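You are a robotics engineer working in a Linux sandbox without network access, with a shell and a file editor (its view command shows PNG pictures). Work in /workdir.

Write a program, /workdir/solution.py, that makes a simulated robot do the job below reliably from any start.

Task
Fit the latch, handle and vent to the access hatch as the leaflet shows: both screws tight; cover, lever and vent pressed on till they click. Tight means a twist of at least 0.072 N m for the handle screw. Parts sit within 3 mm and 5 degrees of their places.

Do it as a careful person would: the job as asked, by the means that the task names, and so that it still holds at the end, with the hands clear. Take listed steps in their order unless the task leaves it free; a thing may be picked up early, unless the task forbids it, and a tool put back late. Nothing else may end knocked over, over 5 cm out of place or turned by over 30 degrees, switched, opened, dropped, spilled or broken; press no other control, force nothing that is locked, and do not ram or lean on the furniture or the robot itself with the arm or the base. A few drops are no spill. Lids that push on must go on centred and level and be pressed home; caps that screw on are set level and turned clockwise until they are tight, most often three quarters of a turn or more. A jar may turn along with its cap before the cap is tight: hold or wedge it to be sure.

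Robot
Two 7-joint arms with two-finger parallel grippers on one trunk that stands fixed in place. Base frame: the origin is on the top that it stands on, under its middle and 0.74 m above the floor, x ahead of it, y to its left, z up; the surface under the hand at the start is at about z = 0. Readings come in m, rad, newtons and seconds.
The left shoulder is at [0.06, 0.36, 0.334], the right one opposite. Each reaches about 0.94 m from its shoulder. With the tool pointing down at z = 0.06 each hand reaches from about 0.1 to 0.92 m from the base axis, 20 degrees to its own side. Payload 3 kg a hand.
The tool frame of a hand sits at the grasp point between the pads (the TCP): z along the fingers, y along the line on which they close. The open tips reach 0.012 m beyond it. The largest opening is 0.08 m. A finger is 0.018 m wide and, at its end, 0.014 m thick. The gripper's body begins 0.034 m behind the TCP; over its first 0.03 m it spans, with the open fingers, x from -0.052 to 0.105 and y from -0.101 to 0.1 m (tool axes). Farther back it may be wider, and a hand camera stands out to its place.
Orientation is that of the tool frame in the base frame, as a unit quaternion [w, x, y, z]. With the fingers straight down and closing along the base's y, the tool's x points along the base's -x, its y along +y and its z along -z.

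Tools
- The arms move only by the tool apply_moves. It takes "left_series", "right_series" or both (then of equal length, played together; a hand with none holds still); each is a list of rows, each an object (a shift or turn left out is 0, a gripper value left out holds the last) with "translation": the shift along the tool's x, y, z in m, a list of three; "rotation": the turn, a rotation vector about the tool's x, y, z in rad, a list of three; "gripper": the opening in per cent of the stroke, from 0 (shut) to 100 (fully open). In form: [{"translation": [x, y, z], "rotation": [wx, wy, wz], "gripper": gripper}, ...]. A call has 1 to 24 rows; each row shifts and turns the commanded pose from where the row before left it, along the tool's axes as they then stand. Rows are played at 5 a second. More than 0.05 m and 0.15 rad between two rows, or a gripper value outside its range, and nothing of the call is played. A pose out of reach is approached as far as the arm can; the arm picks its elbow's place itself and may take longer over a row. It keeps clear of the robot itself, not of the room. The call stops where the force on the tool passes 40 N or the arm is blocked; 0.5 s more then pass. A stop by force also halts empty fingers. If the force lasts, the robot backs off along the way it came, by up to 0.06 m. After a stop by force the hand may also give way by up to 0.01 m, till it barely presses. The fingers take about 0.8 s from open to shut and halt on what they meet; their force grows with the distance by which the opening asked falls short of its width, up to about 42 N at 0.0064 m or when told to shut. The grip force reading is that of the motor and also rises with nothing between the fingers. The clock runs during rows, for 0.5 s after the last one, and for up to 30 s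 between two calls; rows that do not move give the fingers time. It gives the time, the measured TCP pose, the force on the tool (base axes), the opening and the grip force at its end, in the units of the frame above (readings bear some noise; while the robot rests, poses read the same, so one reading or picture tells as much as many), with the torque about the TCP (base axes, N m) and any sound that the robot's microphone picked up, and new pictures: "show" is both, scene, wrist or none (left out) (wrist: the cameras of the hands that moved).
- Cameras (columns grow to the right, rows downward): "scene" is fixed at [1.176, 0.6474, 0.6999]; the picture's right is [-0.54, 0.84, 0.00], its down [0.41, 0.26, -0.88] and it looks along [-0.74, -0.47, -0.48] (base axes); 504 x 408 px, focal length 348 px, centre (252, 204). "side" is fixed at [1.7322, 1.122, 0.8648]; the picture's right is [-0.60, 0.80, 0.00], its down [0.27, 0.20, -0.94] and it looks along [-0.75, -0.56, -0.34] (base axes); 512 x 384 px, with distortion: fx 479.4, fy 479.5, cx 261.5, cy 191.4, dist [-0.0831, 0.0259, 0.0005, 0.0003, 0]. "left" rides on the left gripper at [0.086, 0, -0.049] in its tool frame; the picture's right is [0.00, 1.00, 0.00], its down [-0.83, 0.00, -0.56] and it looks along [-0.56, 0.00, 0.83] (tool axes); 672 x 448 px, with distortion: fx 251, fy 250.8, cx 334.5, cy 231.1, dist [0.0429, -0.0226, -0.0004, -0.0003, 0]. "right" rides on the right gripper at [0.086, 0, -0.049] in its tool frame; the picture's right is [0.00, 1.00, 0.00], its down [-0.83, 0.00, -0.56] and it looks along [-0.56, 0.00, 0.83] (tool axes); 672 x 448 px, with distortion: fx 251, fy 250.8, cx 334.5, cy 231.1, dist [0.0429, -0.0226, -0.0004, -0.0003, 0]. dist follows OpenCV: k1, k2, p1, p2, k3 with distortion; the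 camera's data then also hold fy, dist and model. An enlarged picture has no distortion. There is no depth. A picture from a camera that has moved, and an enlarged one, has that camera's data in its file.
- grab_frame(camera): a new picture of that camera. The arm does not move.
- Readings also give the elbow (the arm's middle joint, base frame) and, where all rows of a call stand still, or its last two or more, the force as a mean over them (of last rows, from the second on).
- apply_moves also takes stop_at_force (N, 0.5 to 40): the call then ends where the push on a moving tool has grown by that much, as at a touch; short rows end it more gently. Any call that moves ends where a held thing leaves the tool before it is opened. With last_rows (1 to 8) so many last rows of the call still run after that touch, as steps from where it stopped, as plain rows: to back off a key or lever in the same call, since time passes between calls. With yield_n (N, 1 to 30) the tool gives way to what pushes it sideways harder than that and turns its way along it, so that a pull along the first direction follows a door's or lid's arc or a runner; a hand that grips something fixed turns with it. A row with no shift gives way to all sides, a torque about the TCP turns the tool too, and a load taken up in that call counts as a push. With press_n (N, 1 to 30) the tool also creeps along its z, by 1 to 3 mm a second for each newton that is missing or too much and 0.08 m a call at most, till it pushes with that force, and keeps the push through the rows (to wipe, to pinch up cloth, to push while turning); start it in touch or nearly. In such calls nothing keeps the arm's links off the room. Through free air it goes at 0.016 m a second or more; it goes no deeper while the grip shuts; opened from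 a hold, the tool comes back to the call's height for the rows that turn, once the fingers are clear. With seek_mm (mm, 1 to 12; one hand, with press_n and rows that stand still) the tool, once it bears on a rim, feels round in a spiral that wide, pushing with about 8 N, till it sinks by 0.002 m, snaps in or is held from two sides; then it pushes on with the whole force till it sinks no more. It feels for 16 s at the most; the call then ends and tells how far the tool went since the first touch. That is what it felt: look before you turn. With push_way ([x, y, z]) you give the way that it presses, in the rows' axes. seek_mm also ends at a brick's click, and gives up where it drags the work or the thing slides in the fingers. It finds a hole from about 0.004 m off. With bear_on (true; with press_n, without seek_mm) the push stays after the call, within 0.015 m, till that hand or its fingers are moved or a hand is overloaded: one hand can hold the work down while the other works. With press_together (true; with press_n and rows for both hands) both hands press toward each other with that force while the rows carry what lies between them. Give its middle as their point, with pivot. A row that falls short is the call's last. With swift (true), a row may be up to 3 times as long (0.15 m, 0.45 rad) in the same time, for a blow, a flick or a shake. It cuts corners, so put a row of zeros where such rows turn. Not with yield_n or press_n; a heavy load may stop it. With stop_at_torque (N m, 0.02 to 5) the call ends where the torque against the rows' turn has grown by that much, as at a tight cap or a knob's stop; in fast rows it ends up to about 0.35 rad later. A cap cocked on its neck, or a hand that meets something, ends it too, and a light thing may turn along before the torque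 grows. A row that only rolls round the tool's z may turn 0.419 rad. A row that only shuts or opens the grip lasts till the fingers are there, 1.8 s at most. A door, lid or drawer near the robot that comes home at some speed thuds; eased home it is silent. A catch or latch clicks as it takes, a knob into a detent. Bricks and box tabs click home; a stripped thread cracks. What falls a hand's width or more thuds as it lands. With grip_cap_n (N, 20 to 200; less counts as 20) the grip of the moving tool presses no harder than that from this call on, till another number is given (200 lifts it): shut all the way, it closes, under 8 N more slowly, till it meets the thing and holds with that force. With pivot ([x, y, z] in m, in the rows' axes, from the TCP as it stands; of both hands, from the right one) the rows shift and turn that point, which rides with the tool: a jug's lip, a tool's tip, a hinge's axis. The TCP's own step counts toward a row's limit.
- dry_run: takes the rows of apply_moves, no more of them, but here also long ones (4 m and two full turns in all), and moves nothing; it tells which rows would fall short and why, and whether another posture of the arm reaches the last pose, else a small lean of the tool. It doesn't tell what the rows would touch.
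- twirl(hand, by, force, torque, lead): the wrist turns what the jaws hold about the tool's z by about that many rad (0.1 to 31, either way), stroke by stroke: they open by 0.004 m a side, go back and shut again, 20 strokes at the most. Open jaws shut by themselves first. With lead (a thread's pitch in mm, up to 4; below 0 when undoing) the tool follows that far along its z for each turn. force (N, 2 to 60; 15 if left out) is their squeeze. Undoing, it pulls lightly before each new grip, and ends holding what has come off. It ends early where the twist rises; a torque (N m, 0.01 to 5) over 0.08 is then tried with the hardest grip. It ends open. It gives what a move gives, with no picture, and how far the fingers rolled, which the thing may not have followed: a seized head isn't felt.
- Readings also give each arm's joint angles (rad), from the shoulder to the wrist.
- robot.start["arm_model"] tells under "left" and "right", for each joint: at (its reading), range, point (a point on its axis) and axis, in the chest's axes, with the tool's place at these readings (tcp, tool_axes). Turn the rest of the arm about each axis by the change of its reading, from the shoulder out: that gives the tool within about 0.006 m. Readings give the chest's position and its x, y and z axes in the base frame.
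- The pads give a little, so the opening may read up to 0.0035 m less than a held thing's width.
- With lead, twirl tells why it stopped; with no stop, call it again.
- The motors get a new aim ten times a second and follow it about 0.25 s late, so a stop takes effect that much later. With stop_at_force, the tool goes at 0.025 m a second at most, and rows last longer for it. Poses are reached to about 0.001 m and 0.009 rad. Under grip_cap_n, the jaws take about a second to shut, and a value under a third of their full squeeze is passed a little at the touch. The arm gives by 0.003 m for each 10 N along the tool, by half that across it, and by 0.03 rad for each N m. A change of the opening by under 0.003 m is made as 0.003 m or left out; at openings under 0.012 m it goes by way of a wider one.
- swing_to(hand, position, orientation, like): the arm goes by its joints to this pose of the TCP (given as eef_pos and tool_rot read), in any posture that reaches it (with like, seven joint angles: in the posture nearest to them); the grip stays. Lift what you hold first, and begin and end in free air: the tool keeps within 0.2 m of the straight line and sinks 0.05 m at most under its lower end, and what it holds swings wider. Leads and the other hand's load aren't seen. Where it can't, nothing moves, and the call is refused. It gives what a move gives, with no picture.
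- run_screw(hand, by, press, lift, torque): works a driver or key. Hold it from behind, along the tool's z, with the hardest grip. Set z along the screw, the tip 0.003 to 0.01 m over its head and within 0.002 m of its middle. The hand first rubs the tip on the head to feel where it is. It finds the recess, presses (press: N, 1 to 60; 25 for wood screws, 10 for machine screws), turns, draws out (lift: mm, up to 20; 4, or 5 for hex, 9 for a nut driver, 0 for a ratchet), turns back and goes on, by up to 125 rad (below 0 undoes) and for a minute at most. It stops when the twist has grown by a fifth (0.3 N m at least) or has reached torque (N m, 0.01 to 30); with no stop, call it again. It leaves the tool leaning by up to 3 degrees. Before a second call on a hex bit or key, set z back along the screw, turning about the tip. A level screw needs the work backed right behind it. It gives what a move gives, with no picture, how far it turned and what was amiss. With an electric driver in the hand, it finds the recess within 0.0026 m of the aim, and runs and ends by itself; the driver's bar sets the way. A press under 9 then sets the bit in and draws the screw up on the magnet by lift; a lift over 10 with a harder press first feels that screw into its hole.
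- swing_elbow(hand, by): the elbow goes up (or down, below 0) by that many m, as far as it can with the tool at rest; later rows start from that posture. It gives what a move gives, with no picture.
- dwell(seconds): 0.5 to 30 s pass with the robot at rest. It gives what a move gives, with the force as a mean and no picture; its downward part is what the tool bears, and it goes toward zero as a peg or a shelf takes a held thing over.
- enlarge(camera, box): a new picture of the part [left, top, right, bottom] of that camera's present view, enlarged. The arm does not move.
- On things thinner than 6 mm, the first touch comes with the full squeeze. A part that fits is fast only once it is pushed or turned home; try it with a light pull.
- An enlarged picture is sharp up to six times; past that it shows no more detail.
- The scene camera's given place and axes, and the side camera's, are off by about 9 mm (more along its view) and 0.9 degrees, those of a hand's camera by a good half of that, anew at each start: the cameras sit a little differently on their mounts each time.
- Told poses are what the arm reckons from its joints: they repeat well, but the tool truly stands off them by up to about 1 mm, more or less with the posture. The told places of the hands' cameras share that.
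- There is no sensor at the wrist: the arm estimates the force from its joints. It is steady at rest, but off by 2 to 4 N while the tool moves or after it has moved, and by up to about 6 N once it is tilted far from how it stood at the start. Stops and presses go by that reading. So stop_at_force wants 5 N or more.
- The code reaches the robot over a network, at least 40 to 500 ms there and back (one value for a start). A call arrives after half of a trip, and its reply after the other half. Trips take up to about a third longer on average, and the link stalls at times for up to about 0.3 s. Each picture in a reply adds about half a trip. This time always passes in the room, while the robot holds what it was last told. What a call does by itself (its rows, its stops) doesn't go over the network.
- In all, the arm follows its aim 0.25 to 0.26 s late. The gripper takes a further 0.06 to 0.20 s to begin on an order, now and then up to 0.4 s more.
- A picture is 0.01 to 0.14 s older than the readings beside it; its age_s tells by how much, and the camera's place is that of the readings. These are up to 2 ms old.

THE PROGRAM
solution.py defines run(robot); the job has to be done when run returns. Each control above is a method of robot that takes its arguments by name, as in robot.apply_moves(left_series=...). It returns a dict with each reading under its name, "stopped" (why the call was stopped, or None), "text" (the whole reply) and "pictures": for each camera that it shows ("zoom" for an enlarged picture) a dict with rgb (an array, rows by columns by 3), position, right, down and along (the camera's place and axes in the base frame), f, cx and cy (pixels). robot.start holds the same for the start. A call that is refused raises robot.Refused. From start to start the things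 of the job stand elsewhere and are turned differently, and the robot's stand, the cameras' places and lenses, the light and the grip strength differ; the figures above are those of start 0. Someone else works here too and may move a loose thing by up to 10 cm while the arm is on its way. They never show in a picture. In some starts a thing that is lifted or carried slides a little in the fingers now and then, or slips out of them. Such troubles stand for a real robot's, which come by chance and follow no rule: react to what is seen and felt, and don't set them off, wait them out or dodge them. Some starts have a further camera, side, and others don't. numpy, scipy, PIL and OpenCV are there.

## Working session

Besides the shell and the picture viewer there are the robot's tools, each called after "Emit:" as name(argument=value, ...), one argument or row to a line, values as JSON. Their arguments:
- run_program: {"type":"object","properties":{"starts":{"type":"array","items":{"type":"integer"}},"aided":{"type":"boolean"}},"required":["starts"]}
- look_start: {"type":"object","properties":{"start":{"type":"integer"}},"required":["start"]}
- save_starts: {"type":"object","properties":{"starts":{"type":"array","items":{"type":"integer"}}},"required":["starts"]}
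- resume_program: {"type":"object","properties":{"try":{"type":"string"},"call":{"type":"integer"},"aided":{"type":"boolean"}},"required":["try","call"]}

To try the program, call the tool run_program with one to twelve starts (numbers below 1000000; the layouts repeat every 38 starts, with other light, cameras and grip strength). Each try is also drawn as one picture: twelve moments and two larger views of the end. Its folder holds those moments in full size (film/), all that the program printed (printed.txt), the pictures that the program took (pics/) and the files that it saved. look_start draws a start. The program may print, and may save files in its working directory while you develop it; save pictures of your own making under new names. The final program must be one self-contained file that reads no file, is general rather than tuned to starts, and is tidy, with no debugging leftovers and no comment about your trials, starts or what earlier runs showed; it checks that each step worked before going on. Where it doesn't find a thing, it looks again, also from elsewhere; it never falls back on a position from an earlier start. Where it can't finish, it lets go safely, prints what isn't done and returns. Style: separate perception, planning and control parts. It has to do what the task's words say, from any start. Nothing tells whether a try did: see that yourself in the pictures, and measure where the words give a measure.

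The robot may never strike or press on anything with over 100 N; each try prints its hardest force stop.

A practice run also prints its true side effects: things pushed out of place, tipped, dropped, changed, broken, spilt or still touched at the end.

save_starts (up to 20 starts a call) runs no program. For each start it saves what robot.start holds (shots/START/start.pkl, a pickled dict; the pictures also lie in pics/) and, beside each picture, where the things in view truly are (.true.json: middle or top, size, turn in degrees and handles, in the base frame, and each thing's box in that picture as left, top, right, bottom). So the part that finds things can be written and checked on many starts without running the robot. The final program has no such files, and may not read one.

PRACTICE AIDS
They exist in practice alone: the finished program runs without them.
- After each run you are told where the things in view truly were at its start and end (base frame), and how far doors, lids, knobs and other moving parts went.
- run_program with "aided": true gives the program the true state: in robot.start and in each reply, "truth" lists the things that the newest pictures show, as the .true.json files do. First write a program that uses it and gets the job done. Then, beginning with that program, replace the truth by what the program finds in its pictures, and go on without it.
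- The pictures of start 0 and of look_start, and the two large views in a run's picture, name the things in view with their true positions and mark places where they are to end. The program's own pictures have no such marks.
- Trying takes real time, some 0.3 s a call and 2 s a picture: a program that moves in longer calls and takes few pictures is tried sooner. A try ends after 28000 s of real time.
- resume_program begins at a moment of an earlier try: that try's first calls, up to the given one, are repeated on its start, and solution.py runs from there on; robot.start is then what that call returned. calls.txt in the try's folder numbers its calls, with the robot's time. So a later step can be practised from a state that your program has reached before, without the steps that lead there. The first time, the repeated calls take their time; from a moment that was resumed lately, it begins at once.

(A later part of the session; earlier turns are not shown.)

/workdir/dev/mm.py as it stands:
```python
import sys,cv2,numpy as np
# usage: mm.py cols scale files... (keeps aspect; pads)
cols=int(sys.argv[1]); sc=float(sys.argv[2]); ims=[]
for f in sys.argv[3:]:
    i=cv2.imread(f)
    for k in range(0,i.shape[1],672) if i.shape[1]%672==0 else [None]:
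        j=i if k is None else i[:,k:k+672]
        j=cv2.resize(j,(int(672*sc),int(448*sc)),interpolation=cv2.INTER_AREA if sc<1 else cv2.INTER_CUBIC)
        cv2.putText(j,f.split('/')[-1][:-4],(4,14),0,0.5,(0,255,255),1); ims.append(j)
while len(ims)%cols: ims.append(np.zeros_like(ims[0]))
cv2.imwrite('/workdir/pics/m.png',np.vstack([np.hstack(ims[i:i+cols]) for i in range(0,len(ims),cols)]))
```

```bash
cd /workdir; cat src/c_search.py
```

```text
# ======================================================================================
# Perception: searching the bench
# ======================================================================================

def edge_pixels(picture):
    """The pixels on edges, with a second pixel further along the edge, and how plain each edge is."""
    across, down = (cv2.Sobel(picture.tones, cv2.CV_32F, *order, scale=1 / 8) for order in ((1, 0), (0, 1)))
    xx, yy, xy = np.sum(across * across, 2), np.sum(down * down, 2), np.sum(across * down, 2)
    strength = np.sqrt((xx + yy) / 2 + np.hypot((xx - yy) / 2, xy))
    rows, columns = np.nonzero(strength > 0.014)
    angles = np.arctan2(2 * xy[rows, columns], (xx - yy)[rows, columns]) / 2
    pixels, normals = np.column_stack([columns, rows]), np.column_stack([np.cos(angles), np.sin(angles)])
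    peak = strength[rows, columns]
    keep = (peak >= sample(strength, pixels + normals)) & (peak > sample(strength, pixels - normals))
    keep &= picture.shows(pixels)
    return pixels[keep], (pixels + normals[:, ::-1] * (-1, 1))[keep], (peak ** 2 / (peak ** 2 + 0.045 ** 2))[keep]


def unexplained_edges(picture, known):
    """The picture's edge pixels without those that belong to the known shapes at their poses."""
    pixels, further, belief = picture.edges
    drawn = np.zeros((*picture.size[::-1], 2), np.float32)
    for shape, pose in known:
        points, tangents, _, _ = visible_edges(shape, apply(inverse(pose), place_of(picture.pose)))
        (starts, depth), (ends, _) = (picture.project(apply(pose, points + side * shape.spacing * tangents))
                                      for side in (-0.6, 0.6))
        for i in np.nonzero(picture.shows(starts, -20))[0]:
            cv2.line(drawn, starts[i].round().astype(int), ends[i].round().astype(int),
                     unit(ends[i] - starts[i]).tolist(), max(3, round(2.5 * MM * picture.focal / depth[i])))
    keep = np.abs(np.sum(drawn[pixels[:, 1], pixels[:, 0]] * (further - pixels), 1)) < 0.95
    return pixels[keep], further[keep], belief[keep]


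def outline_of(solid):
    shape = Shape()
    shape.solids = [solid]
    return shape.corners()


class EdgeMap:
    """The edges of several pictures laid onto level planes over a patch, sorted by their direction.

    Edges at a plane's height fall together in all pictures. The patch is given in the origin's axes.
    """

    DIRECTIONS = 8
    LAYER = 4 * MM

    def __init__(self, pictures, origin, patch, cell, known=()):
        self.pictures, self.origin, self.cell = pictures, origin, cell
        self.known = [solid for shape, pose in known for solid in shape.placed(pose)]
        self.edges = [unexplained_edges(picture, known) for picture in pictures]
        self.low = np.array(patch[0], float)
        self.size = np.ceil((patch[1] - self.low) / cell).astype(int) + 1
        self.grid = np.stack(np.meshgrid(*(np.arange(n) for n in self.size)), -1) * cell + self.low
        self.layers = {}

    def cells(self, picture, directions, height):
        """Where rays from the camera meet the plane."""
        eye = apply(inverse(self.origin), place_of(picture.pose))
        ways = directions @ self.origin[:3, :3]
        return (eye[:2] + ways[:, :2] * (height - eye[2]) / np.minimum(ways[:, 2:], -0.05) - self.low) / self.cell

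    def seen(self, picture, height):
        """Which cells of the plane a picture shows."""
        def paint(directions, value):
            hull = cv2.convexHull(self.cells(picture, directions, height).astype(np.float32))
            cv2.fillConvexPoly(mask, np.round(hull * 8).astype(np.int32), value, shift=3)

        mask = np.zeros(self.size[::-1], np.uint8)
        paint(picture.ray(np.array([(0, 0), (1, 0), (1, 1), (0, 1)]) * (picture.size - 9) + 4), 1)
        for solid in [*self.known, *picture.in_the_way]:
            corners = outline_of(solid)
            if corners[:, 2].max() > height + 1 * MM:
                corners[:, 2] = np.maximum(corners[:, 2], height)
                paint(unit(corners - place_of(picture.pose)), 0)
        return cv2.erode(mask, np.ones((3, 3), np.uint8))

    def layer(self, index):
        if index not in self.layers:
            height = index * self.LAYER
            total = np.zeros((*self.size[::-1], self.DIRECTIONS), np.float32)
            count = np.zeros(self.size[::-1], np.float32)
            for picture, (pixels, further, belief) in zip(self.pictures, self.edges):
                mask = self.seen(picture, height)
                x, y, w, h = cv2.boundingRect(mask)
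                if w * h:
                    at, to = (self.cells(picture, picture.ray(p), height) - (x, y) for p in (pixels, further))
                    keep = np.all((at > 0) & (at < (w - 1, h - 1)), 1)
                    angles = np.arctan2(*(to - at)[keep].T[::-1]) * self.DIRECTIONS / math.pi
                    columns, rows = np.round(at[keep]).astype(int).T
                    found = np.zeros((h, w, self.DIRECTIONS), np.float32)
                    for near in (np.floor(angles), np.floor(angles) + 1):
                        np.maximum.at(found, (rows, columns, near.astype(int) % self.DIRECTIONS),
                                      (belief[keep] * np.minimum(2 - 2 * np.abs(angles - near), 1)).astype(np.float32))
                    found = 0.3 * found + 0.7 * cv2.dilate(found, np.ones((3, 3), np.uint8))
                    total[y:y + h, x:x + w] += found * mask[y:y + h, x:x + w, None]
                    count += mask
            mean = total / (count[..., None] + 0.4)
            clutter = cv2.blur(mean.mean(2), (9, 9))
            self.layers[index] = np.ascontiguousarray((mean - clutter[..., None]).transpose(2, 0, 1))
        return self.layers[index]

    def scores(self, points, tangents, weights):
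        """How well edge points match the map, for each cell that their origin may lie over."""
        scores = np.zeros(self.size[::-1], np.float32)
        directions = np.round(np.arctan2(tangents[:, 1], tangents[:, 0]) * self.DIRECTIONS / math.pi).astype(int)
        steps = np.round(points / (self.cell, self.cell, self.LAYER)).astype(int)
        w, h = self.size
        for (x, y, z), direction, weight in zip(steps, directions % self.DIRECTIONS, weights / weights.sum()):
            into = scores[max(-y, 0):h - max(y, 0), max(-x, 0):w - max(x, 0)]
            cv2.scaleAdd(self.layer(z)[direction, max(y, 0):h + min(y, 0), max(x, 0):w + min(x, 0)], weight, into, into)
        return scores

    def search(self, shape, pose, yaws, allowed, count=1, most=48):
        """The best places of a shape that lies like the pose over the origin, turned by any of the yaws."""
        points, tangents, _, weights = visible_edges(shape, apply(inverse(pose), (0.01, 0.02, 3)))
        chosen = np.unique(np.linspace(0, len(points) - 1, most).round().astype(int))
        points, tangents, weights = apply(pose, points[chosen]), tangents[chosen] @ pose[:3, :3].T, weights[chosen]
        best, best_yaw = np.full(self.size[::-1], -1, np.float32), np.zeros(self.size[::-1], np.float32)
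        for yaw in yaws:
            rotation = rotations(EZ, yaw)
            scores = self.scores(points @ rotation.T, tangents @ rotation.T, weights)
            best_yaw[scores > best] = yaw
            np.maximum(best, scores, out=best)
        return self.peaks(best, best_yaw, pose, allowed, count)

    def peaks(self, best, best_yaw, pose, allowed, count):
        best, found = np.where(allowed, best, np.float32(-1)), []
        for _ in range(count):
            _, score, _, cell = cv2.minMaxLoc(best)
            x, y = self.low + np.array(cell) * self.cell
            found.append((score, self.origin @ flat(x, y, 0, best_yaw[cell[::-1]]) @ pose))
            cv2.circle(best, cell, round(14 * MM / self.cell), -1, -1)
        return found

    def spots(self, height):
        """How much each cell of a plane stands out from its surroundings, in all pictures that show it."""
        total, count = np.zeros((2, *self.size[::-1]), np.float32)
        width = 2 * round(13 * MM / self.cell) + 1
        for picture in self.pictures:
            mask = self.seen(picture, height)
            x, y, w, h = cv2.boundingRect(mask)
            if w * h:
                points = np.dstack([self.grid[y:y + h, x:x + w], np.full((h, w), height)])
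                tones = sample(picture.tones, picture.project(apply(self.origin, points))[0])
                levels = np.clip((tones - (2, -1, -1)) * (70, 110, 110), 0, 255)
                step = (levels - cv2.medianBlur(levels.astype(np.uint8), width)) / (70, 110, 110)
                contrast = np.clip(-step[..., 1] / 0.3, 0, 0.75) + np.clip(np.abs(step[..., 0]) / 0.9, 0, 0.6)
                total[y:y + h, x:x + w] += np.minimum(contrast, 1) * mask[y:y + h, x:x + w]
                count += mask
        return total / (count + 0.3)

    def search_screws(self, level, allowed, count):
        """The best places of spots that look like a screw lying at that level."""
        spots = cv2.GaussianBlur(self.spots(level + 3 * MM), (0, 0), 0.6 * MM / self.cell)
        lying = SCREW.lying(SCREW.ups[0], 0, 0, 0, level)
        axis = unit(lying[:3, 2] * (1, 1, 0))
        basis = np.array([axis, np.cross(EZ, axis)]) * MM

        def mean_at(rotation, places):
            steps = np.round(np.array(places) @ basis @ rotation.T / self.cell).astype(int) + margin
            return sum(padded[y:y + self.size[1], x:x + self.size[0]] for x, y, _ in steps) / len(places)

        margin = round(22 * MM / self.cell)
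        padded = np.pad(spots, margin)
        best, best_yaw = np.full((2, *self.size[::-1]), -1, np.float32)
        for yaw in np.arange(36) * 10 * DEG:
            rotation = rotations(EZ, yaw)
            inner = [mean_at(rotation, [(x + dx, 0) for dx in (-2.5, 0, 2.5)]) for x in (-8.5, 0, 8)]
            head = mean_at(rotation, [(10.5, -3.2), (10.5, 3.2)]) - mean_at(rotation, [(-10.5, -3.6), (-10.5, 3.6)])
            ends = [mean_at(rotation, [(side * x, y) for x in (17, 19) for y in (-1, 1)]) for side in (-1, 1)]
            sides = [mean_at(rotation, [(x, side * 7.5) for x in (-11, -6, -1, 4)]) for side in (-1, 1)]
            scores = (0.5 * np.min(inner, 0) + 0.5 * np.mean(inner, 0) + 0.2 * head
                      - 0.7 * np.max(ends, 0) - 0.35 * sum(sides))
            best_yaw[scores > best] = yaw
            np.maximum(best, scores, out=best)
        return self.peaks(best, best_yaw, lying, allowed, count)


def yellow_places(picture):
    """Where the yellow blobs of a picture would be if they were the driver's grip, with their sizes."""
    tones, eye = picture.tones, place_of(picture.pose)
    yellow = ((tones[..., 1] - np.median(tones[..., 1]) > 0.75) & (tones[..., 2] > 0.3)).astype(np.uint8)
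    _, _, boxes, centres = cv2.connectedComponentsWithStats(cv2.morphologyEx(yellow, cv2.MORPH_CLOSE, np.ones((5, 5))))
    for area, ray in zip(boxes[1:, cv2.CC_STAT_AREA], picture.ray(centres[1:])):
        distance = (0.17 - eye[2]) / min(ray[2], -0.2)
        size = area * (distance / picture.focal) ** 2 * (ray @ picture.pose[:3, 2]) ** 3
        if area > 40 and 600 * MM ** 2 < size < 8000 * MM ** 2:
            yield area, eye + ray * distance


def find_bench(picture, near):
    """The score and the pose of the holders, with the driver near a place."""
    edges = EdgeMap([picture], shift(near[0], near[1]), np.array([[-0.5, -0.5], [0.5, 0.5]]), 4 * MM)
    return edges.search(LANDMARKS, np.eye(4), np.arange(180) * 2 * DEG, np.linalg.norm(edges.grid, axis=-1) < 0.07,
                        most=150)[0]


def refine_bench(pictures, bench, known):
    edges = EdgeMap(pictures, bench, np.array([[-0.12, -0.1], [0.16, 0.28]]), 2 * MM, known)
    _, pose = edges.search(HOLDERS, np.eye(4), np.arange(-6, 6, 0.7) * DEG, np.linalg.norm(edges.grid, axis=-1) < 0.05,
                           most=200)[0]
    return Fit(pictures, HOLDERS, pose, spread(3, 3, 0, 0, 0, 1), 3 * MM, edges.known)


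MOUNT_SPREAD = spread(4, 4, 9, 0.5, 0.5, 0.5)


def find_hatch(pictures, bench, patch, known):
    """The best fit of the hatch, for a camera whose mount may still be off."""
    edges = EdgeMap(pictures, bench, patch, 4 * MM, known)
    _, pose = edges.search(HATCH.shape, np.eye(4), np.arange(180) * 2 * DEG, True, most=120)[0]
    return max((Fit(pictures, HATCH.shape, pose @ turn(EZ, half), spread(8, 8, 0, 0, 0, 3), reach, edges.known,
                    mount_spread=MOUNT_SPREAD) for half in (0, math.pi) for reach in (16 * MM, 30 * MM)),
               key=lambda fit: fit.score)


def fit_mount(far, near, mount, hatch, blockers):
    """Sets the mount that the pictures share so that all of them agree on the hatch. Gives the last fit."""
    best, random = (None, None), np.random.default_rng(1)
    for attempt in range(8):
        mount[:] = mount if attempt == 0 else twisted(np.eye(4), random.normal(0, MOUNT_SPREAD * (attempt > 1)))
        pose = hatch
        for pictures, reach in ((far, 25), (far, 10), (far + near, 6), (far + near, 2)):
            fit = Fit(pictures, HATCH.shape, pose, spread(5, 5, 0, 0, 0, 2), reach * MM, blockers,
                      mount_spread=MOUNT_SPREAD)
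            mount[:], pose = mount @ fit.mount_change, fit.pose
        if best[0] is None or fit.score > best[0].score:
            best = fit, mount.copy()
        if fit.score > 0.82:
            break
    mount[:] = best[1]
    return best[0]


def best_fit(pictures, shape, poses, pose_spread, reach, blockers, restarts=0, pivot=None, worth="merit"):
    """The best fit from any of the poses, tried again so many times from near the first or the best one."""
    def fit_from(pose, reach, start=0):
        points = apply(pose, shape.corners())
        showing = [picture for picture in pictures if picture.shows(picture.project(points)[0]).mean() > 0.25]
        return Fit(showing or pictures, shape, pose, pose_spread, reach, blockers, pivot, start=start)

    worth, random = operator.attrgetter(worth), np.random.default_rng(1)
    best = max((fit_from(pose, reach) for pose in poses), key=worth)
    for attempt in range(restarts):
        aside = random.normal(0, 0.6 * pose_spread) * (attempt > 1)
        if attempt % 2:
            best = max(best, fit_from(poses[0], reach / 2, aside), key=worth)
        else:
            best = max(best, fit_from(best.first_pose, reach / (1 + attempt % 4), best.state[:6] + aside), key=worth)
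    return best


def fit_held_screw(picture, poses, closing, blockers):
    """Finds the head of a pinched screw first, and then how far the shank has swung about it."""
    def pivot_of(pose):
        top = apply(pose, SCREW_TOP)
        return frame(top, axes_from(top - place_of(picture.pose), closing))

    def best_of(twists, poses, reach):
        starts = [twisted(pivot_of(pose), twist) @ pose for pose in poses for twist in twists]
        return best_fit([picture], SCREW.shape, starts, spread(1, 0.7, 0.2, 4, 8, 4), reach, blockers, 0,
                        pivot_of(poses[0]), "evidence")

    fit = best_of([(x * MM, y * MM, 0, 0, 0, 0) for x in np.arange(-3, 3.1, 0.75) for y in (-0.6, 0, 0.6)], poses, 1.2 * MM)
    swung = best_of([(0, 0, 0, 0, pitch * DEG, 0) for pitch in range(-48, 49, 6)], [fit.pose], 1.2 * MM)
    return swung if swung.evidence > fit.evidence + 1 else fit


def fits_at_seat(kind, pictures, home, guess, blockers):
    """The believable fits of a part that was left at its seat, where it should be at home."""
    least = 0.5
    if kind is SCREW:
        upright = [shift(z=out * MM) for out in range(0, 15, 2)]
        tipped = [shift(z=-5 * MM) @ turn(bearing(around * DEG, 90 * DEG), 11 * DEG) @ shift(z=(5 + out) * MM)
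                  for around in range(0, 360, 60) for out in (5, 8.5, 12)]
        fits = [best_fit(pictures, kind.shape, [home @ start for start in starts], spread(0.7, 0.7, 1, 4, 4, 0), 1.5 * MM,
                         blockers, 0, frame(place_of(home))) for starts in (upright, tipped)]
        fits[1].merit -= 0.05
        # An empty hole looks much like a head, so the screw has to fit better than the hole does.
        least = max(0.55, best_fit(pictures, SCREW_HOLE, [home], spread(0.5, 0.5, 0.2, 0, 0, 0), 1 * MM, blockers).merit)
    else:
        fits = [best_fit(pictures, kind.shape, [home, guess], SEATED_SPREAD, 3 * MM, blockers, 2)]
    if max(fit.merit for fit in fits) < 0.7:
        fits.append(best_fit(pictures, kind.shape, [guess, home], COCKED_SPREAD, 5 * MM, blockers, 8))
        fits[-1].merit -= 0.05
    return [fit for fit in fits if fit.merit > least]


def attitudes(kind, thorough):
    """The ways a part may lie: its upward side, how high it is propped up, and whether it rests flat."""
    if kind is LEVER:
        rolled = [rotations(EX, roll * DEG) @ rotations(EY, pitch * DEG) @ EZ
                  for pitch in (0, -13, 13) for roll in (0, 65, 90, 115, 180, -65, -90, -115)]
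        return ([(up, 0, False) for up in rolled] + [(up, 12 * MM, False) for up in rolled[:8]]
                + [(up, sunk * MM, False) for up in rolled[::8] for sunk in (-14, -28)])
    if kind is SCREW:
        return [(bearing(0, slant * DEG), 0, False) for slant in (45, 60, 75, 105, 120)] + [(kind.ups[0], 7.3 * MM, False)]
    found = [(up, 0, True) for up in kind.ups[:None if thorough else 1]]
    if thorough:
        arounds = [0] if kind.is_round else np.arange(0, 360 / kind.turns, 45) * DEG
        found += [(bearing(around, slant * DEG), 0, False) for around in arounds for slant in (15, 30, 50, 75, 130, 155)]
    return found


def search_part(kind, pictures, bench, patch, known, levels, thorough):
    """Fits of the part at the likeliest places in a patch of the bench, the best first.

    Each level is a height, a test of the places at which a part can lie at that height, and whether
    the ground is even there. On even ground a screw shows better as a spot than by its edges.
    """
    cell = 1 * MM if kind is SCREW else np.clip(kind.radius / 18, 1.5 * MM, 3 * MM)
    edges, found = EdgeMap(pictures, bench, patch, cell, known), []
    places = apply(bench, np.dstack([edges.grid, np.zeros(edges.size[::-1])]))
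    for height, can_lie, is_even in levels:
        allowed = np.array([can_lie(row) for row in places])
        if kind is SCREW and is_even:
            found += [(score, pose, True, score - 0.6) for score, pose in edges.search_screws(height, allowed, 4)
                      if score > 0.35]
            continue
        least, doubt = (0.16, 0.12) if kind is SCREW else (0.2, 0)
        for up, raised, is_flat in attitudes(kind, thorough) if allowed.any() else ():
            period = 2 * math.pi / (kind.turns if abs(up[2]) == 1 else 1)
            yaws = [0] if kind.is_round and abs(up[2]) == 1 else np.arange(0, period, 1.6 * cell / kind.radius)
            found += [(score, pose, is_flat, 0.03 * is_flat - doubt) for score, pose in edges.search(
                kind.shape, kind.lying(up, 0, 0, 0, height + raised), yaws, allowed, 2 if is_flat else 1) if score > least]
    fits = []
    for _, pose, is_flat, bonus in sorted(found, key=lambda item: -item[0])[:12]:
        fits.append(best_fit(pictures, kind.shape, [pose], LYING_SPREAD if is_flat else PROPPED_SPREAD,
                             (3 if is_flat or kind is SCREW else 8) * MM, edges.known))
        fits[-1].merit += bonus
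    return sorted(fits, key=lambda fit: -fit.merit)


LYING_SPREAD = spread(2, 2, 0.2, 0.3, 0.3, 4)
PROPPED_SPREAD = spread(5, 5, 5, 14, 14, 7)
STANDING_SPREAD = spread(2, 2, 0.5, 2, 2, 8)
DROOPING_SPREAD = spread(1, 1, 1.5, 2, 2, 3)
GLANCE_SPREAD = spread(1, 1, 0.7, 0, 0, 3)
SEATED_SPREAD = spread(1.5, 1.5, 3, 2, 2, 2)
COCKED_SPREAD = spread(2.5, 2.5, 4, 7, 7, 3)
NUDGED_SPREAD = spread(2, 2, 1, 5, 3, 8)
SLID_SPREAD = spread(5, 0.5, 5, 3, 12, 3)
HELD_SPREAD = collections.defaultdict(lambda: spread(1, 0.3, 0.7, 0.5, 1, 1), {
    LEVER: spread(1, 0.4, 1, 2, 2, 2), SPINDLE: spread(1, 0.3, 0.7, 1, 2, 2)})


def resting_like(world, kind, pose):
    """The poses near the given one in which a part rests flat on the bench or on the hatch."""
    middle, up = apply(pose, kind.middle), pose[2, :3]
    spin = turn(EZ, math.atan2(up[1], up[0]) if kind.is_round and abs(up[2]) < 0.7 else 0)
    pose = pose @ spin
    up = max(kind.ups[:1] if kind is SCREW else kind.ups, key=lambda up: up @ pose[2, :3])
    plain = kind.lying(up, *middle[:2], 0, HATCH_TOP if apply(pose, kind.corners)[:, 2].min() > 0.04 else 0)
    yaw = yaw_of(pose @ inverse(plain))
    turns = (0, 15, -15, 180) if kind is SCREW else (0,)
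    return [frame(middle) @ turn(EZ, yaw + angle * DEG) @ frame(-middle) @ plain for angle in turns]
```

```bash
cd /workdir; ls runs/038_start250/my | sed -n 1,8p; python3 dev/mm.py 2 0.7 runs/038_start250/my/001_confirm_latch.jpg runs/038_start250/my/004_confirm_latch.jpg runs/038_start250/my/005_confirm_latch.jpg runs/038_start250/my/034_confirm_latch.jpg; sed -n 1,100p src/b_parts.py
```

```text
001_confirm_latch.jpg
002_glance_latch.jpg
003_locate_hatch_hatch.jpg
004_confirm_latch.jpg
005_confirm_latch.jpg
006_confirm_latch.jpg
007_confirm_latch.jpg
008_confirm_latch.jpg


class Kind:
    """A sort of part: its shape, its symmetries, where it can be pinched and how it can lie.

    A pinch is a point, the line along which the fingers close, the width there, and how far
    the tips have to reach past the point for a safe hold (below zero they may stay short of it).
    A round part is the same after any turn about its z axis.
    """

    def __init__(self, name, shape, pinches=(), turns=1, is_round=False, ups=(EZ,), others=()):
        self.name, self.shape, self.is_round = name, shape.finish(), is_round
        self.pinches = [(np.array(point) * MM, unit(axis), width * MM, past * MM) for point, axis, width, past in pinches]
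        self.turns, turns = turns, 24 if is_round else turns
        self.symmetries = [other @ turn(EZ, 2 * math.pi * i / turns) for other in (np.eye(4), *others)
                           for i in range(turns)]
        self.corners = shape.corners()
        self.middle = (self.corners.min(0) + self.corners.max(0)) / 2
        self.radius = np.linalg.norm(self.corners - self.middle, axis=1).max()
        self.ups = [unit(up) for up in ups]

    def lying(self, up, x, y, yaw, level=0.0):
        """The pose in which the part rests on a level top with that side up and its middle over x, y."""
        rotation = rotations(EZ, yaw) @ axes_from(up, EY if abs(up[1]) < 0.9 else EZ).T
        middle = rotation @ self.middle
        return frame((x - middle[0], y - middle[1], level - (self.corners @ up).min()), rotation)


HATCH_TOP = 55 * MM
SPINDLE_AXIS = shift(-62 * MM, 38 * MM)
VENT_AXIS = shift(62 * MM, -22 * MM)
SCREW_PITCH = 19.5 * MM
SCREW_TOP = 4 * MM * EZ
# The walls around the hatch's holes by which it can be dragged: where, along which yaw, and the opening to do it with.
HATCH_WALLS = (((0.1037, -0.022, 0.05), 90 * DEG, 50.5 * MM), ((0.062, -0.0733, 0.05), 0.0, 69.5 * MM),
               ((-0.062, 0.0725, 0.058), 0.0, 55 * MM), ((-0.0995, 0.038, 0.058), 90 * DEG, 61 * MM))


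def hatch_shape():
    shape = Shape(3).box((-125, 125), (-95, 95), (15, 55))
    shape.square((-62, 38, 55), (53.4, 53.4)).ring((-62, 38, 52.5), 25.2).ring((62, -22, 55), 45)
    shape.ring((-81.5, 38, 52.5), 5.6).ring((-42.5, 38, 52.5), 5.6).square((-62, 95, 33), (21.6, 20), EY)
    for xs in ((-109, -43), (43, 109)):
        shape.box(xs, (-104, -95), (15, 57), drawn=False)
    return shape.box((-123, 123), (-93, 93), (0, 15), drawn=False)


def latch_shape():
    shape = Shape(1.5).box((-10, 10), (-19, 57.3), (0, 18.4)).box((-28, 28), (57.3, 60.3), (0, 18.4), 0.3)
    shape.box((-7, 7), (58.3, 71), (2.7, 15.7), 2.3)
    return shape.square((0, 0, 18.4), (9.6, 9.6)).square((0, 0, 0), (9.6, 9.6), -EZ)


def plate_shape():
    shape = Shape(1.5).box((-26, 26), (-26, 26), (0, 9.8))
    for z, up in ((9.8, 1), (0, -1)):
        shape.ring((0, 0, z), 13.2, up).ring((-19.5, 0, z), 6, up).ring((19.5, 0, z), 6, up)
    return shape


def vent_shape():
    shape = Shape(2).cylinder(58, (12, 20.7)).cylinder(43, (0, 12))
    for index, diameter in enumerate((46, 40, 34, 28, 22, 16, 10, 5)):
        shape.ring((0, 0, 20.7), diameter, dark=(-1) ** index)
    return shape


def cover_shape():
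    return Shape(1.5).box((-29.5, 29.5), (-29.5, 29.5), (0, 14.8), 0.4).ring((0, 0, 14.8), 15)


def cassette_shape():
    return Shape(1.2).cylinder(24, (0, 9.5)).ring((0, 0, 9.5), 15).ring((0, 0, 0), 15, -1)


def screw_shape():
    shape = Shape(0.8).cylinder(9, (0, 1.5), rims=(-1,)).cylinder(9, (0.5, 3.9), radius=1.3, rims=(1,))
    shape.ring((0, 0, 4), 7.1, dark=0).ring((0, 0, 4), 5.8, dark=0)
    return shape.cylinder(4.8, (-22.1, 0), radius=0.9, rims=(-1,))


def lever_shape():
    shape = Shape(2).cylinder(20, (1.2, 42.8)).cylinder(16, (0, 44.8), drawn=False)
    shape.ring((0, 0, 44.8), 16, dark=0).ring((0, 0, 0), 18, -1, 0).square((0, 0, 0), (8.8, 8.8), -EZ)
    shape.box((0, 111.6), (-8.9, 8.9), (30.2, 43.3), 3.2)
    for side in (1, -1):
        shape.square((59.6, 0, 36.75 + 6.55 * side), (99.2, 13), side * EZ, 0, 0.3)
        shape.square((59.6, 8.9 * side, 36.75), (99.2, 8.3), side * EY, 0, 0.3)
    return shape


def driver_shape():
    """Its origin is the tip of the bit."""
    shape = Shape(3).box((-20.9, 20.9), (-20.9, 20.9), (112.5, 220.7), 6.2).cylinder(28.6, (94.5, 113), rims=(-1,))
    for side in (1, -1):
        shape.square((20.9 * side, 0, 158.5), (25.8, 64), side * EX)
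    shape.cylinder(6.7, (0, 87), rims=()).cylinder(18, (86, 95), drawn=False)
    return shape.box((-3, 3), (-21, 31), (99, 110), drawn=False)
```

View /workdir/pics/m.png

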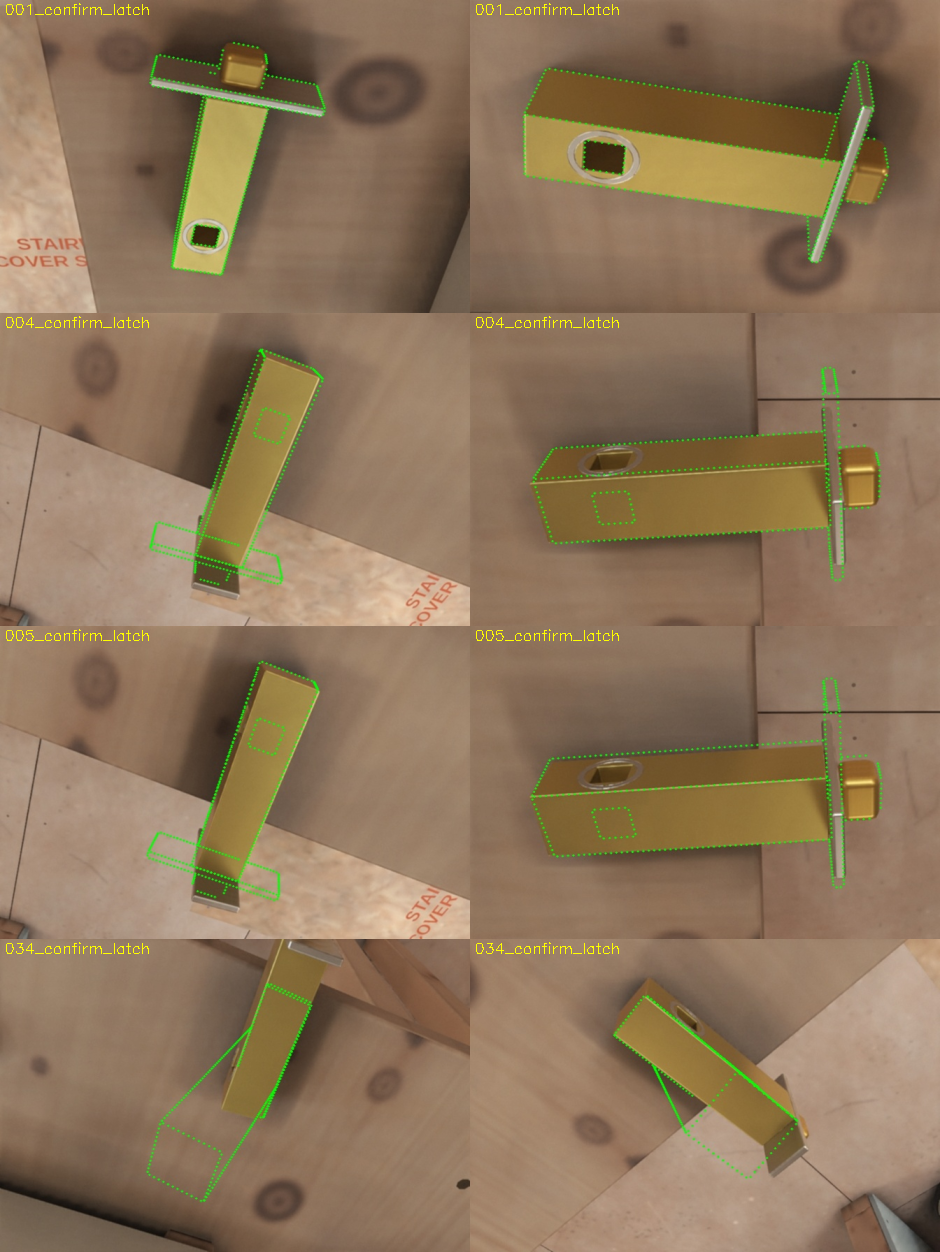

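```bash
cd /workdir; sed -n 100,178p src/b_parts.py; grep -v "^ *$" runs/038_start231/log.txt | cut -c1-200 | awk '/^STEP 5/{p=1} p' | grep -v "locate_hatch\|review " | head -60
```

```text
HATCH = Kind("hatch", hatch_shape())
LATCH = Kind("latch", latch_shape(), [((0, 43, 9.2), EX, 20, -4.5), ((0, 25, 9.2), EZ, 18.4, -4.5),
                                      ((0, 26, 9.2), EX, 20, -4.5)],
             ups=(EZ, -EZ, (0.972, -0.236, 0), (-0.972, -0.236, 0)))
SPINDLE = Kind("spindle", Shape(1.5).box((-3.9, 3.9), (-3.9, 3.9), (-36, 36), 0.8),
               [((0, 0, 27), EY, 8, 1.5), ((0, 0, 0), EY, 8, 1)], turns=4, ups=(EX,), others=[turn(EX, math.pi)])
CASSETTE = Kind("cassette", cassette_shape(), [((0, 0, 4.75), EY, 24, -0.5), ((0, 0, 4.75), EZ, 9.5, 0)],
                is_round=True, ups=(EZ, EX), others=[shift(z=9.5 * MM) @ turn(EX, math.pi)])
PLATE = Kind("plate", plate_shape(), [((0, 0, 4.9), EY, 52, -1.5), ((0, 0, 4.9), EX, 52, -1.5)], turns=2,
             ups=(EZ, -EZ, EX, EY))
SCREW = Kind("screw", screw_shape(), [((0, 0, 1.7), EY, 9, 2.5), ((0, 0, -9.1), (-0.116, 0, 0.993), 26.6, 2)],
             is_round=True, ups=((0.993, 0, 0.116), EX))
COVER = Kind("cover", cover_shape(), [((0, 0, 7.4), EY, 59, -3.5)], turns=4, ups=(EZ, -EZ, EX))
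LEVER = Kind("lever", lever_shape(), [((0, 0, 10), EX, 20, 2), ((0, 0, 18), EY, 20, 2)]
             + [((x, 0, 36.75), *across) for x in (38, 23, 56, 76) for across in ((EY, 18, -1.5), (EZ, 13.1, -3))]
             + [((0, 0, 22.4), EZ, 44.8, 0)],
             ups=(EY, -EY, -EZ))
VENT = Kind("vent", vent_shape(), [((0, 0, 16.3), EY, 58, -0.5)], is_round=True, ups=(EZ, -EZ))
DRIVER = Kind("driver", driver_shape(), [((0, 0, 192), EY, 41.8, 9)])

# Where each part goes, in the leaflet's order: its place in the hatch's frame, how far short of
# that place the fingers let go of it, and the straight way by which it gets that far.
Seat = collections.namedtuple("Seat", "name kind home short way")
SEATS = [Seat(name, kind, home, np.array(short) * MM, np.array(way) * MM) for name, kind, home, short, way in (
    ("latch", LATCH, shift(-62 * MM, 37.7 * MM, 23.5 * MM), (0, 27, 0), (0, -58, 0)),
    ("spindle", SPINDLE, SPINDLE_AXIS @ shift(z=54 * MM), (0, 0, 0), (0, 0, -42)),
    ("cassette", CASSETTE, SPINDLE_AXIS @ shift(z=42 * MM), (0, 0, 9.3), (0, 0, -43)),
    ("rose plate", PLATE, SPINDLE_AXIS @ shift(z=52.5 * MM), (0, 0, 0), (0, 0, -42)),
    ("first screw", SCREW, SPINDLE_AXIS @ shift(-SCREW_PITCH, 0, 62.3 * MM), (0, 0, 9.5), (0, 0, -20)),
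    ("second screw", SCREW, SPINDLE_AXIS @ shift(SCREW_PITCH, 0, 62.3 * MM), (0, 0, 9.5), (0, 0, -20)),
    ("rose cover", COVER, SPINDLE_AXIS @ shift(z=55 * MM), (0, 0, 1), (0, 0, -39)),
    ("lever", LEVER, SPINDLE_AXIS @ flat(0, 0, 70 * MM, -90 * DEG), (0, 0, 5), (0, 0, -20)),
    ("vent", VENT, VENT_AXIS @ shift(z=43 * MM), (0, 0, 2), (0, 0, -15)))]


def holders_shape():
    """The blocks that hold driver, spindle and lever. The origin is on the bench under the driver."""
    shape = Shape(2.5).box((-52.7, 52.7), (-35, 35), (0, 70)).ring((0, 0, 70), 11)
    shape.box((-45, 71), (101.3, 141.3), (0, 20)).ring((-32, 121.3, 20), 12.5)
    shape.ring((10, 121.3, 20), 6.5).ring((52, 121.3, 20), 6.5)
    shape.box((-25, 94), (188.2, 217.8), (0, 12), 2.5).box((82.3, 94), (188.2, 217.8), (9, 42), 2.5)
    return shape.box((-14.4, -6.6), (199, 206.8), (12, 28), 0.5).finish()


def leaflet_shape():
    """The leaflet on its stand, seen from the same origin as the holders."""
    shape = Shape().box((18, 452), (-330, -100), (58, 74), drawn=False)
    for xs in ((24, 62), (406, 444)):
        shape.box(xs, (-330, -115), (0, 60), drawn=False)
    return shape.box((21, 449), (-373, -43), (195, 211), drawn=False, rotation=rotations(EX, -54 * DEG))


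def surroundings_shape():
    """The bench, and with room to spare what stands beside the work."""
    shape = Shape().box((-900, 1500), (-900, 900), (-100, 0), drawn=False)
    shape.box((10, 462), (-560, -285), (0, 350), drawn=False)
    return shape.box((575, 1100), (-900, -80), (0, 900), drawn=False).box((600, 1100), (-80, 270), (0, 60), drawn=False)


def landmarks_shape():
    """What shows the bench from afar: the holders, the driver in its holder and the leaflet."""
    shape, page = holders_shape(), Shape(12).box((26, 446), (-353, -47), (196, 200), rotation=rotations(EX, -54 * DEG))
    shape.edges = np.vstack([shape.edges, DRIVER.shape.edges, page.edges])
    shape.solids += DRIVER.shape.solids + page.solids
    return shape


PLATE_IN_RECESS = plate_shape().square((0, 0, 2.5), (53.2, 53.2), dark=0).finish()
SCREW_HOLE = Shape(0.8).ring((0, 0, 0), 6).cylinder(5, (-3, -2), drawn=False).finish()
HOLDERS = holders_shape()
LANDMARKS = landmarks_shape()
LEAFLET = leaflet_shape()
SURROUNDINGS = surroundings_shape()
DRIVER_IN_HOLDER = shift(z=6 * MM)
SPINDLE_IN_HOLDER = shift(-32 * MM, 121.3 * MM, 40 * MM)


def hand_shape(opening):
STEP 5 fit the first screw real 456
  #230 t408 63 confirm screw s0.75 sh1.00 d [0.9 0.3 0.1][0.1 0.1 1.2]
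  #230 t408 MAKEWAY first screw False
Trouble while trying to fit the first screw: the hand can't get at the first screw.
  #236 t432 REST left None
  #254 t465 CALIB right [-1.6 -2.9 5.0][-0.5 0.7 0.3]
  #258 t471 65 take_driver driver s0.90 sh0.77 d [0.8 1.4 0.0][-0.1 0.3 80.5]
  #258 t471 TAKE driver lean 0 open 62  tcp [0.0 0.0 195.0]
  #261 t475 66 glance driver s0.94 sh0.91 d [-0.1 -0.1 -0.1][-0.0 0.0 -0.5]
  #266 t485 67 measure_load driver s0.91 sh0.90 d [0.2 0.3 -0.5][-0.1 0.2 0.2]
  #266 t485 68 measure_load driver s0.86 sh0.90 d [-0.9 0.0 -1.9][0.0 -0.5 -0.1]
  #266 t485 gap 42.1
  #266 t485 REST right driver
  #275 t506 69 confirm screw s0.81 sh1.00 d [0.1 0.1 0.0][0.1 0.1 0.1]
  #275 t506 MAKEWAY first screw False
Trouble while trying to fit the first screw: the hand can't get at the first screw.
REFUSED swing_to {'hand': '', 'position': [0.081, 0.244, 0.492], 'orientation': [-0.17, -0.165, 0.938, -0.254], 'like': [0.793, -1.695, -0.171, 2.747, 0.416, 1.822, 1.302]} from [1.642, -0.187, -0.579
REFUSED swing_to {'hand': '', 'position': [0.081, 0.244, 0.492], 'orientation': [-0.17, -0.165, 0.938, -0.254], 'like': [0.793, -1.695, -0.171, 2.747, 0.416, 1.822, 1.302]} from [1.168, -0.927, -0.342
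REFUSED swing_to {'hand': '', 'position': [0.081, 0.244, 0.492], 'orientation': [-0.17, -0.165, 0.938, -0.254], 'like': [0.793, -1.695, -0.171, 2.747, 0.416, 1.822, 1.302]} from [0.934, -1.302, -0.237
  #307 t574 REST left None
  #309 t579 76 measure_load driver s0.87 sh0.90 d [0.1 -0.2 0.1][0.1 -0.0 -0.2]
  #309 t579 77 measure_load driver s0.79 sh0.91 d [-1.0 0.0 -1.5][-0.0 -0.5 -0.1]
REFUSED swing_to {'hand': '', 'position': [0.265, 0.153, 0.452], 'orientation': [0.01, 0.99, 0.067, -0.126], 'like': [-0.135, 0.79, 1.752, 1.648, -0.523, 1.667, -1.638]} from [-0.176, -0.094, 0.892, 1
  #315 t591 78 measure_load driver s0.88 sh0.90 d [0.0 0.0 0.1][0.0 0.1 0.0]
  #315 t591 79 measure_load driver s0.83 sh0.91 d [-0.9 -0.0 -1.7][-0.0 -0.4 0.1]
  #317 t596 LETGO driver lean 0 F [2.9 -0.3 -3.1] at [289.7 -2.2 6.5][0.2 -0.1 158.7]
  #325 t605 80 confirm screw s0.87 sh0.83 d [0.5 0.3 0.0][-0.0 -0.0 -0.5]
  #325 t605 MAKEWAY first screw False
Trouble while trying to fit the first screw: the hand can't get at the first screw.
  #329 t617 REST right None
  #335 t630 82 take_driver driver s0.94 sh0.77 d [-0.7 0.2 0.1][-0.7 -0.5 80.3]
  #335 t630 TAKE driver lean 1 open 62  tcp [0.0 0.0 195.0]
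  #338 t634 83 glance driver s0.97 sh0.90 d [0.0 -0.1 0.0][0.0 0.0 0.1]
  #343 t644 84 measure_load driver s0.95 sh0.93 d [-0.0 -0.1 -0.2][0.1 -0.1 -0.0]
  #343 t644 85 measure_load driver s0.95 sh0.93 d [0.0 0.0 -3.0][0.0 -0.0 -0.1]
  #343 t644 gap 42.1
  #343 t644 REST left driver
  #349 t655 86 confirm screw s0.88 sh0.91 d [-0.2 0.3 0.0][-0.1 -0.1 0.2]
  #349 t655 MAKEWAY first screw False
Trouble while trying to fit the first screw: the hand can't get at the first screw.
  #379 t707 REST right None
  #382 t712 93 measure_load driver s0.91 sh0.93 d [-0.0 0.0 0.3][-0.0 0.0 0.0]
  #382 t712 94 measure_load driver s0.91 sh0.93 d [-0.0 0.0 -2.9][-0.0 0.0 0.0]
  #384 t716 95 measure_load driver s0.95 sh0.93 d [0.1 0.1 -0.1][-0.0 0.0 -0.0]
  #384 t716 96 measure_load driver s0.95 sh0.93 d [-0.0 0.0 -2.9][-0.0 0.0 -0.0]
  #386 t722 LETGO driver lean 0 F [-0.5 0.4 -1.3] at [290.8 -1.2 6.2][0.1 -0.1 158.9]
  #394 t741 97 confirm screw s0.75 sh1.00 d [-0.1 -0.6 0.0][0.1 0.1 0.5]
  #394 t741 MAKEWAY first screw False
Trouble while trying to fit the first screw: the hand can't get at the first screw.
  #399 t763 REST left None
  #405 t776 99 take_driver driver s0.90 sh0.77 d [0.5 1.3 0.1][-0.1 0.3 80.6]
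  #405 t776 TAKE driver lean 0 open 62  tcp [0.0 0.0 195.0]
  #407 t779 100 glance driver s0.95 sh0.91 d [0.3 0.4 -0.0][-0.0 0.0 -0.6]
  #412 t789 101 measure_load driver s0.91 sh0.90 d [-0.1 0.1 -0.1][0.1 0.0 0.1]
  #412 t789 102 measure_load driver s0.91 sh0.90 d [-0.0 0.0 -2.9][0.0 0.0 -0.1]
  #412 t789 gap 42.1
  #412 t789 REST right driver
  #421 t810 103 confirm screw s0.81 sh1.00 d [-0.1 -0.1 0.1][0.1 0.1 -0.1]
  #421 t810 MAKEWAY first screw False
Trouble while trying to fit the first screw: the hand can't get at the first screw.
```

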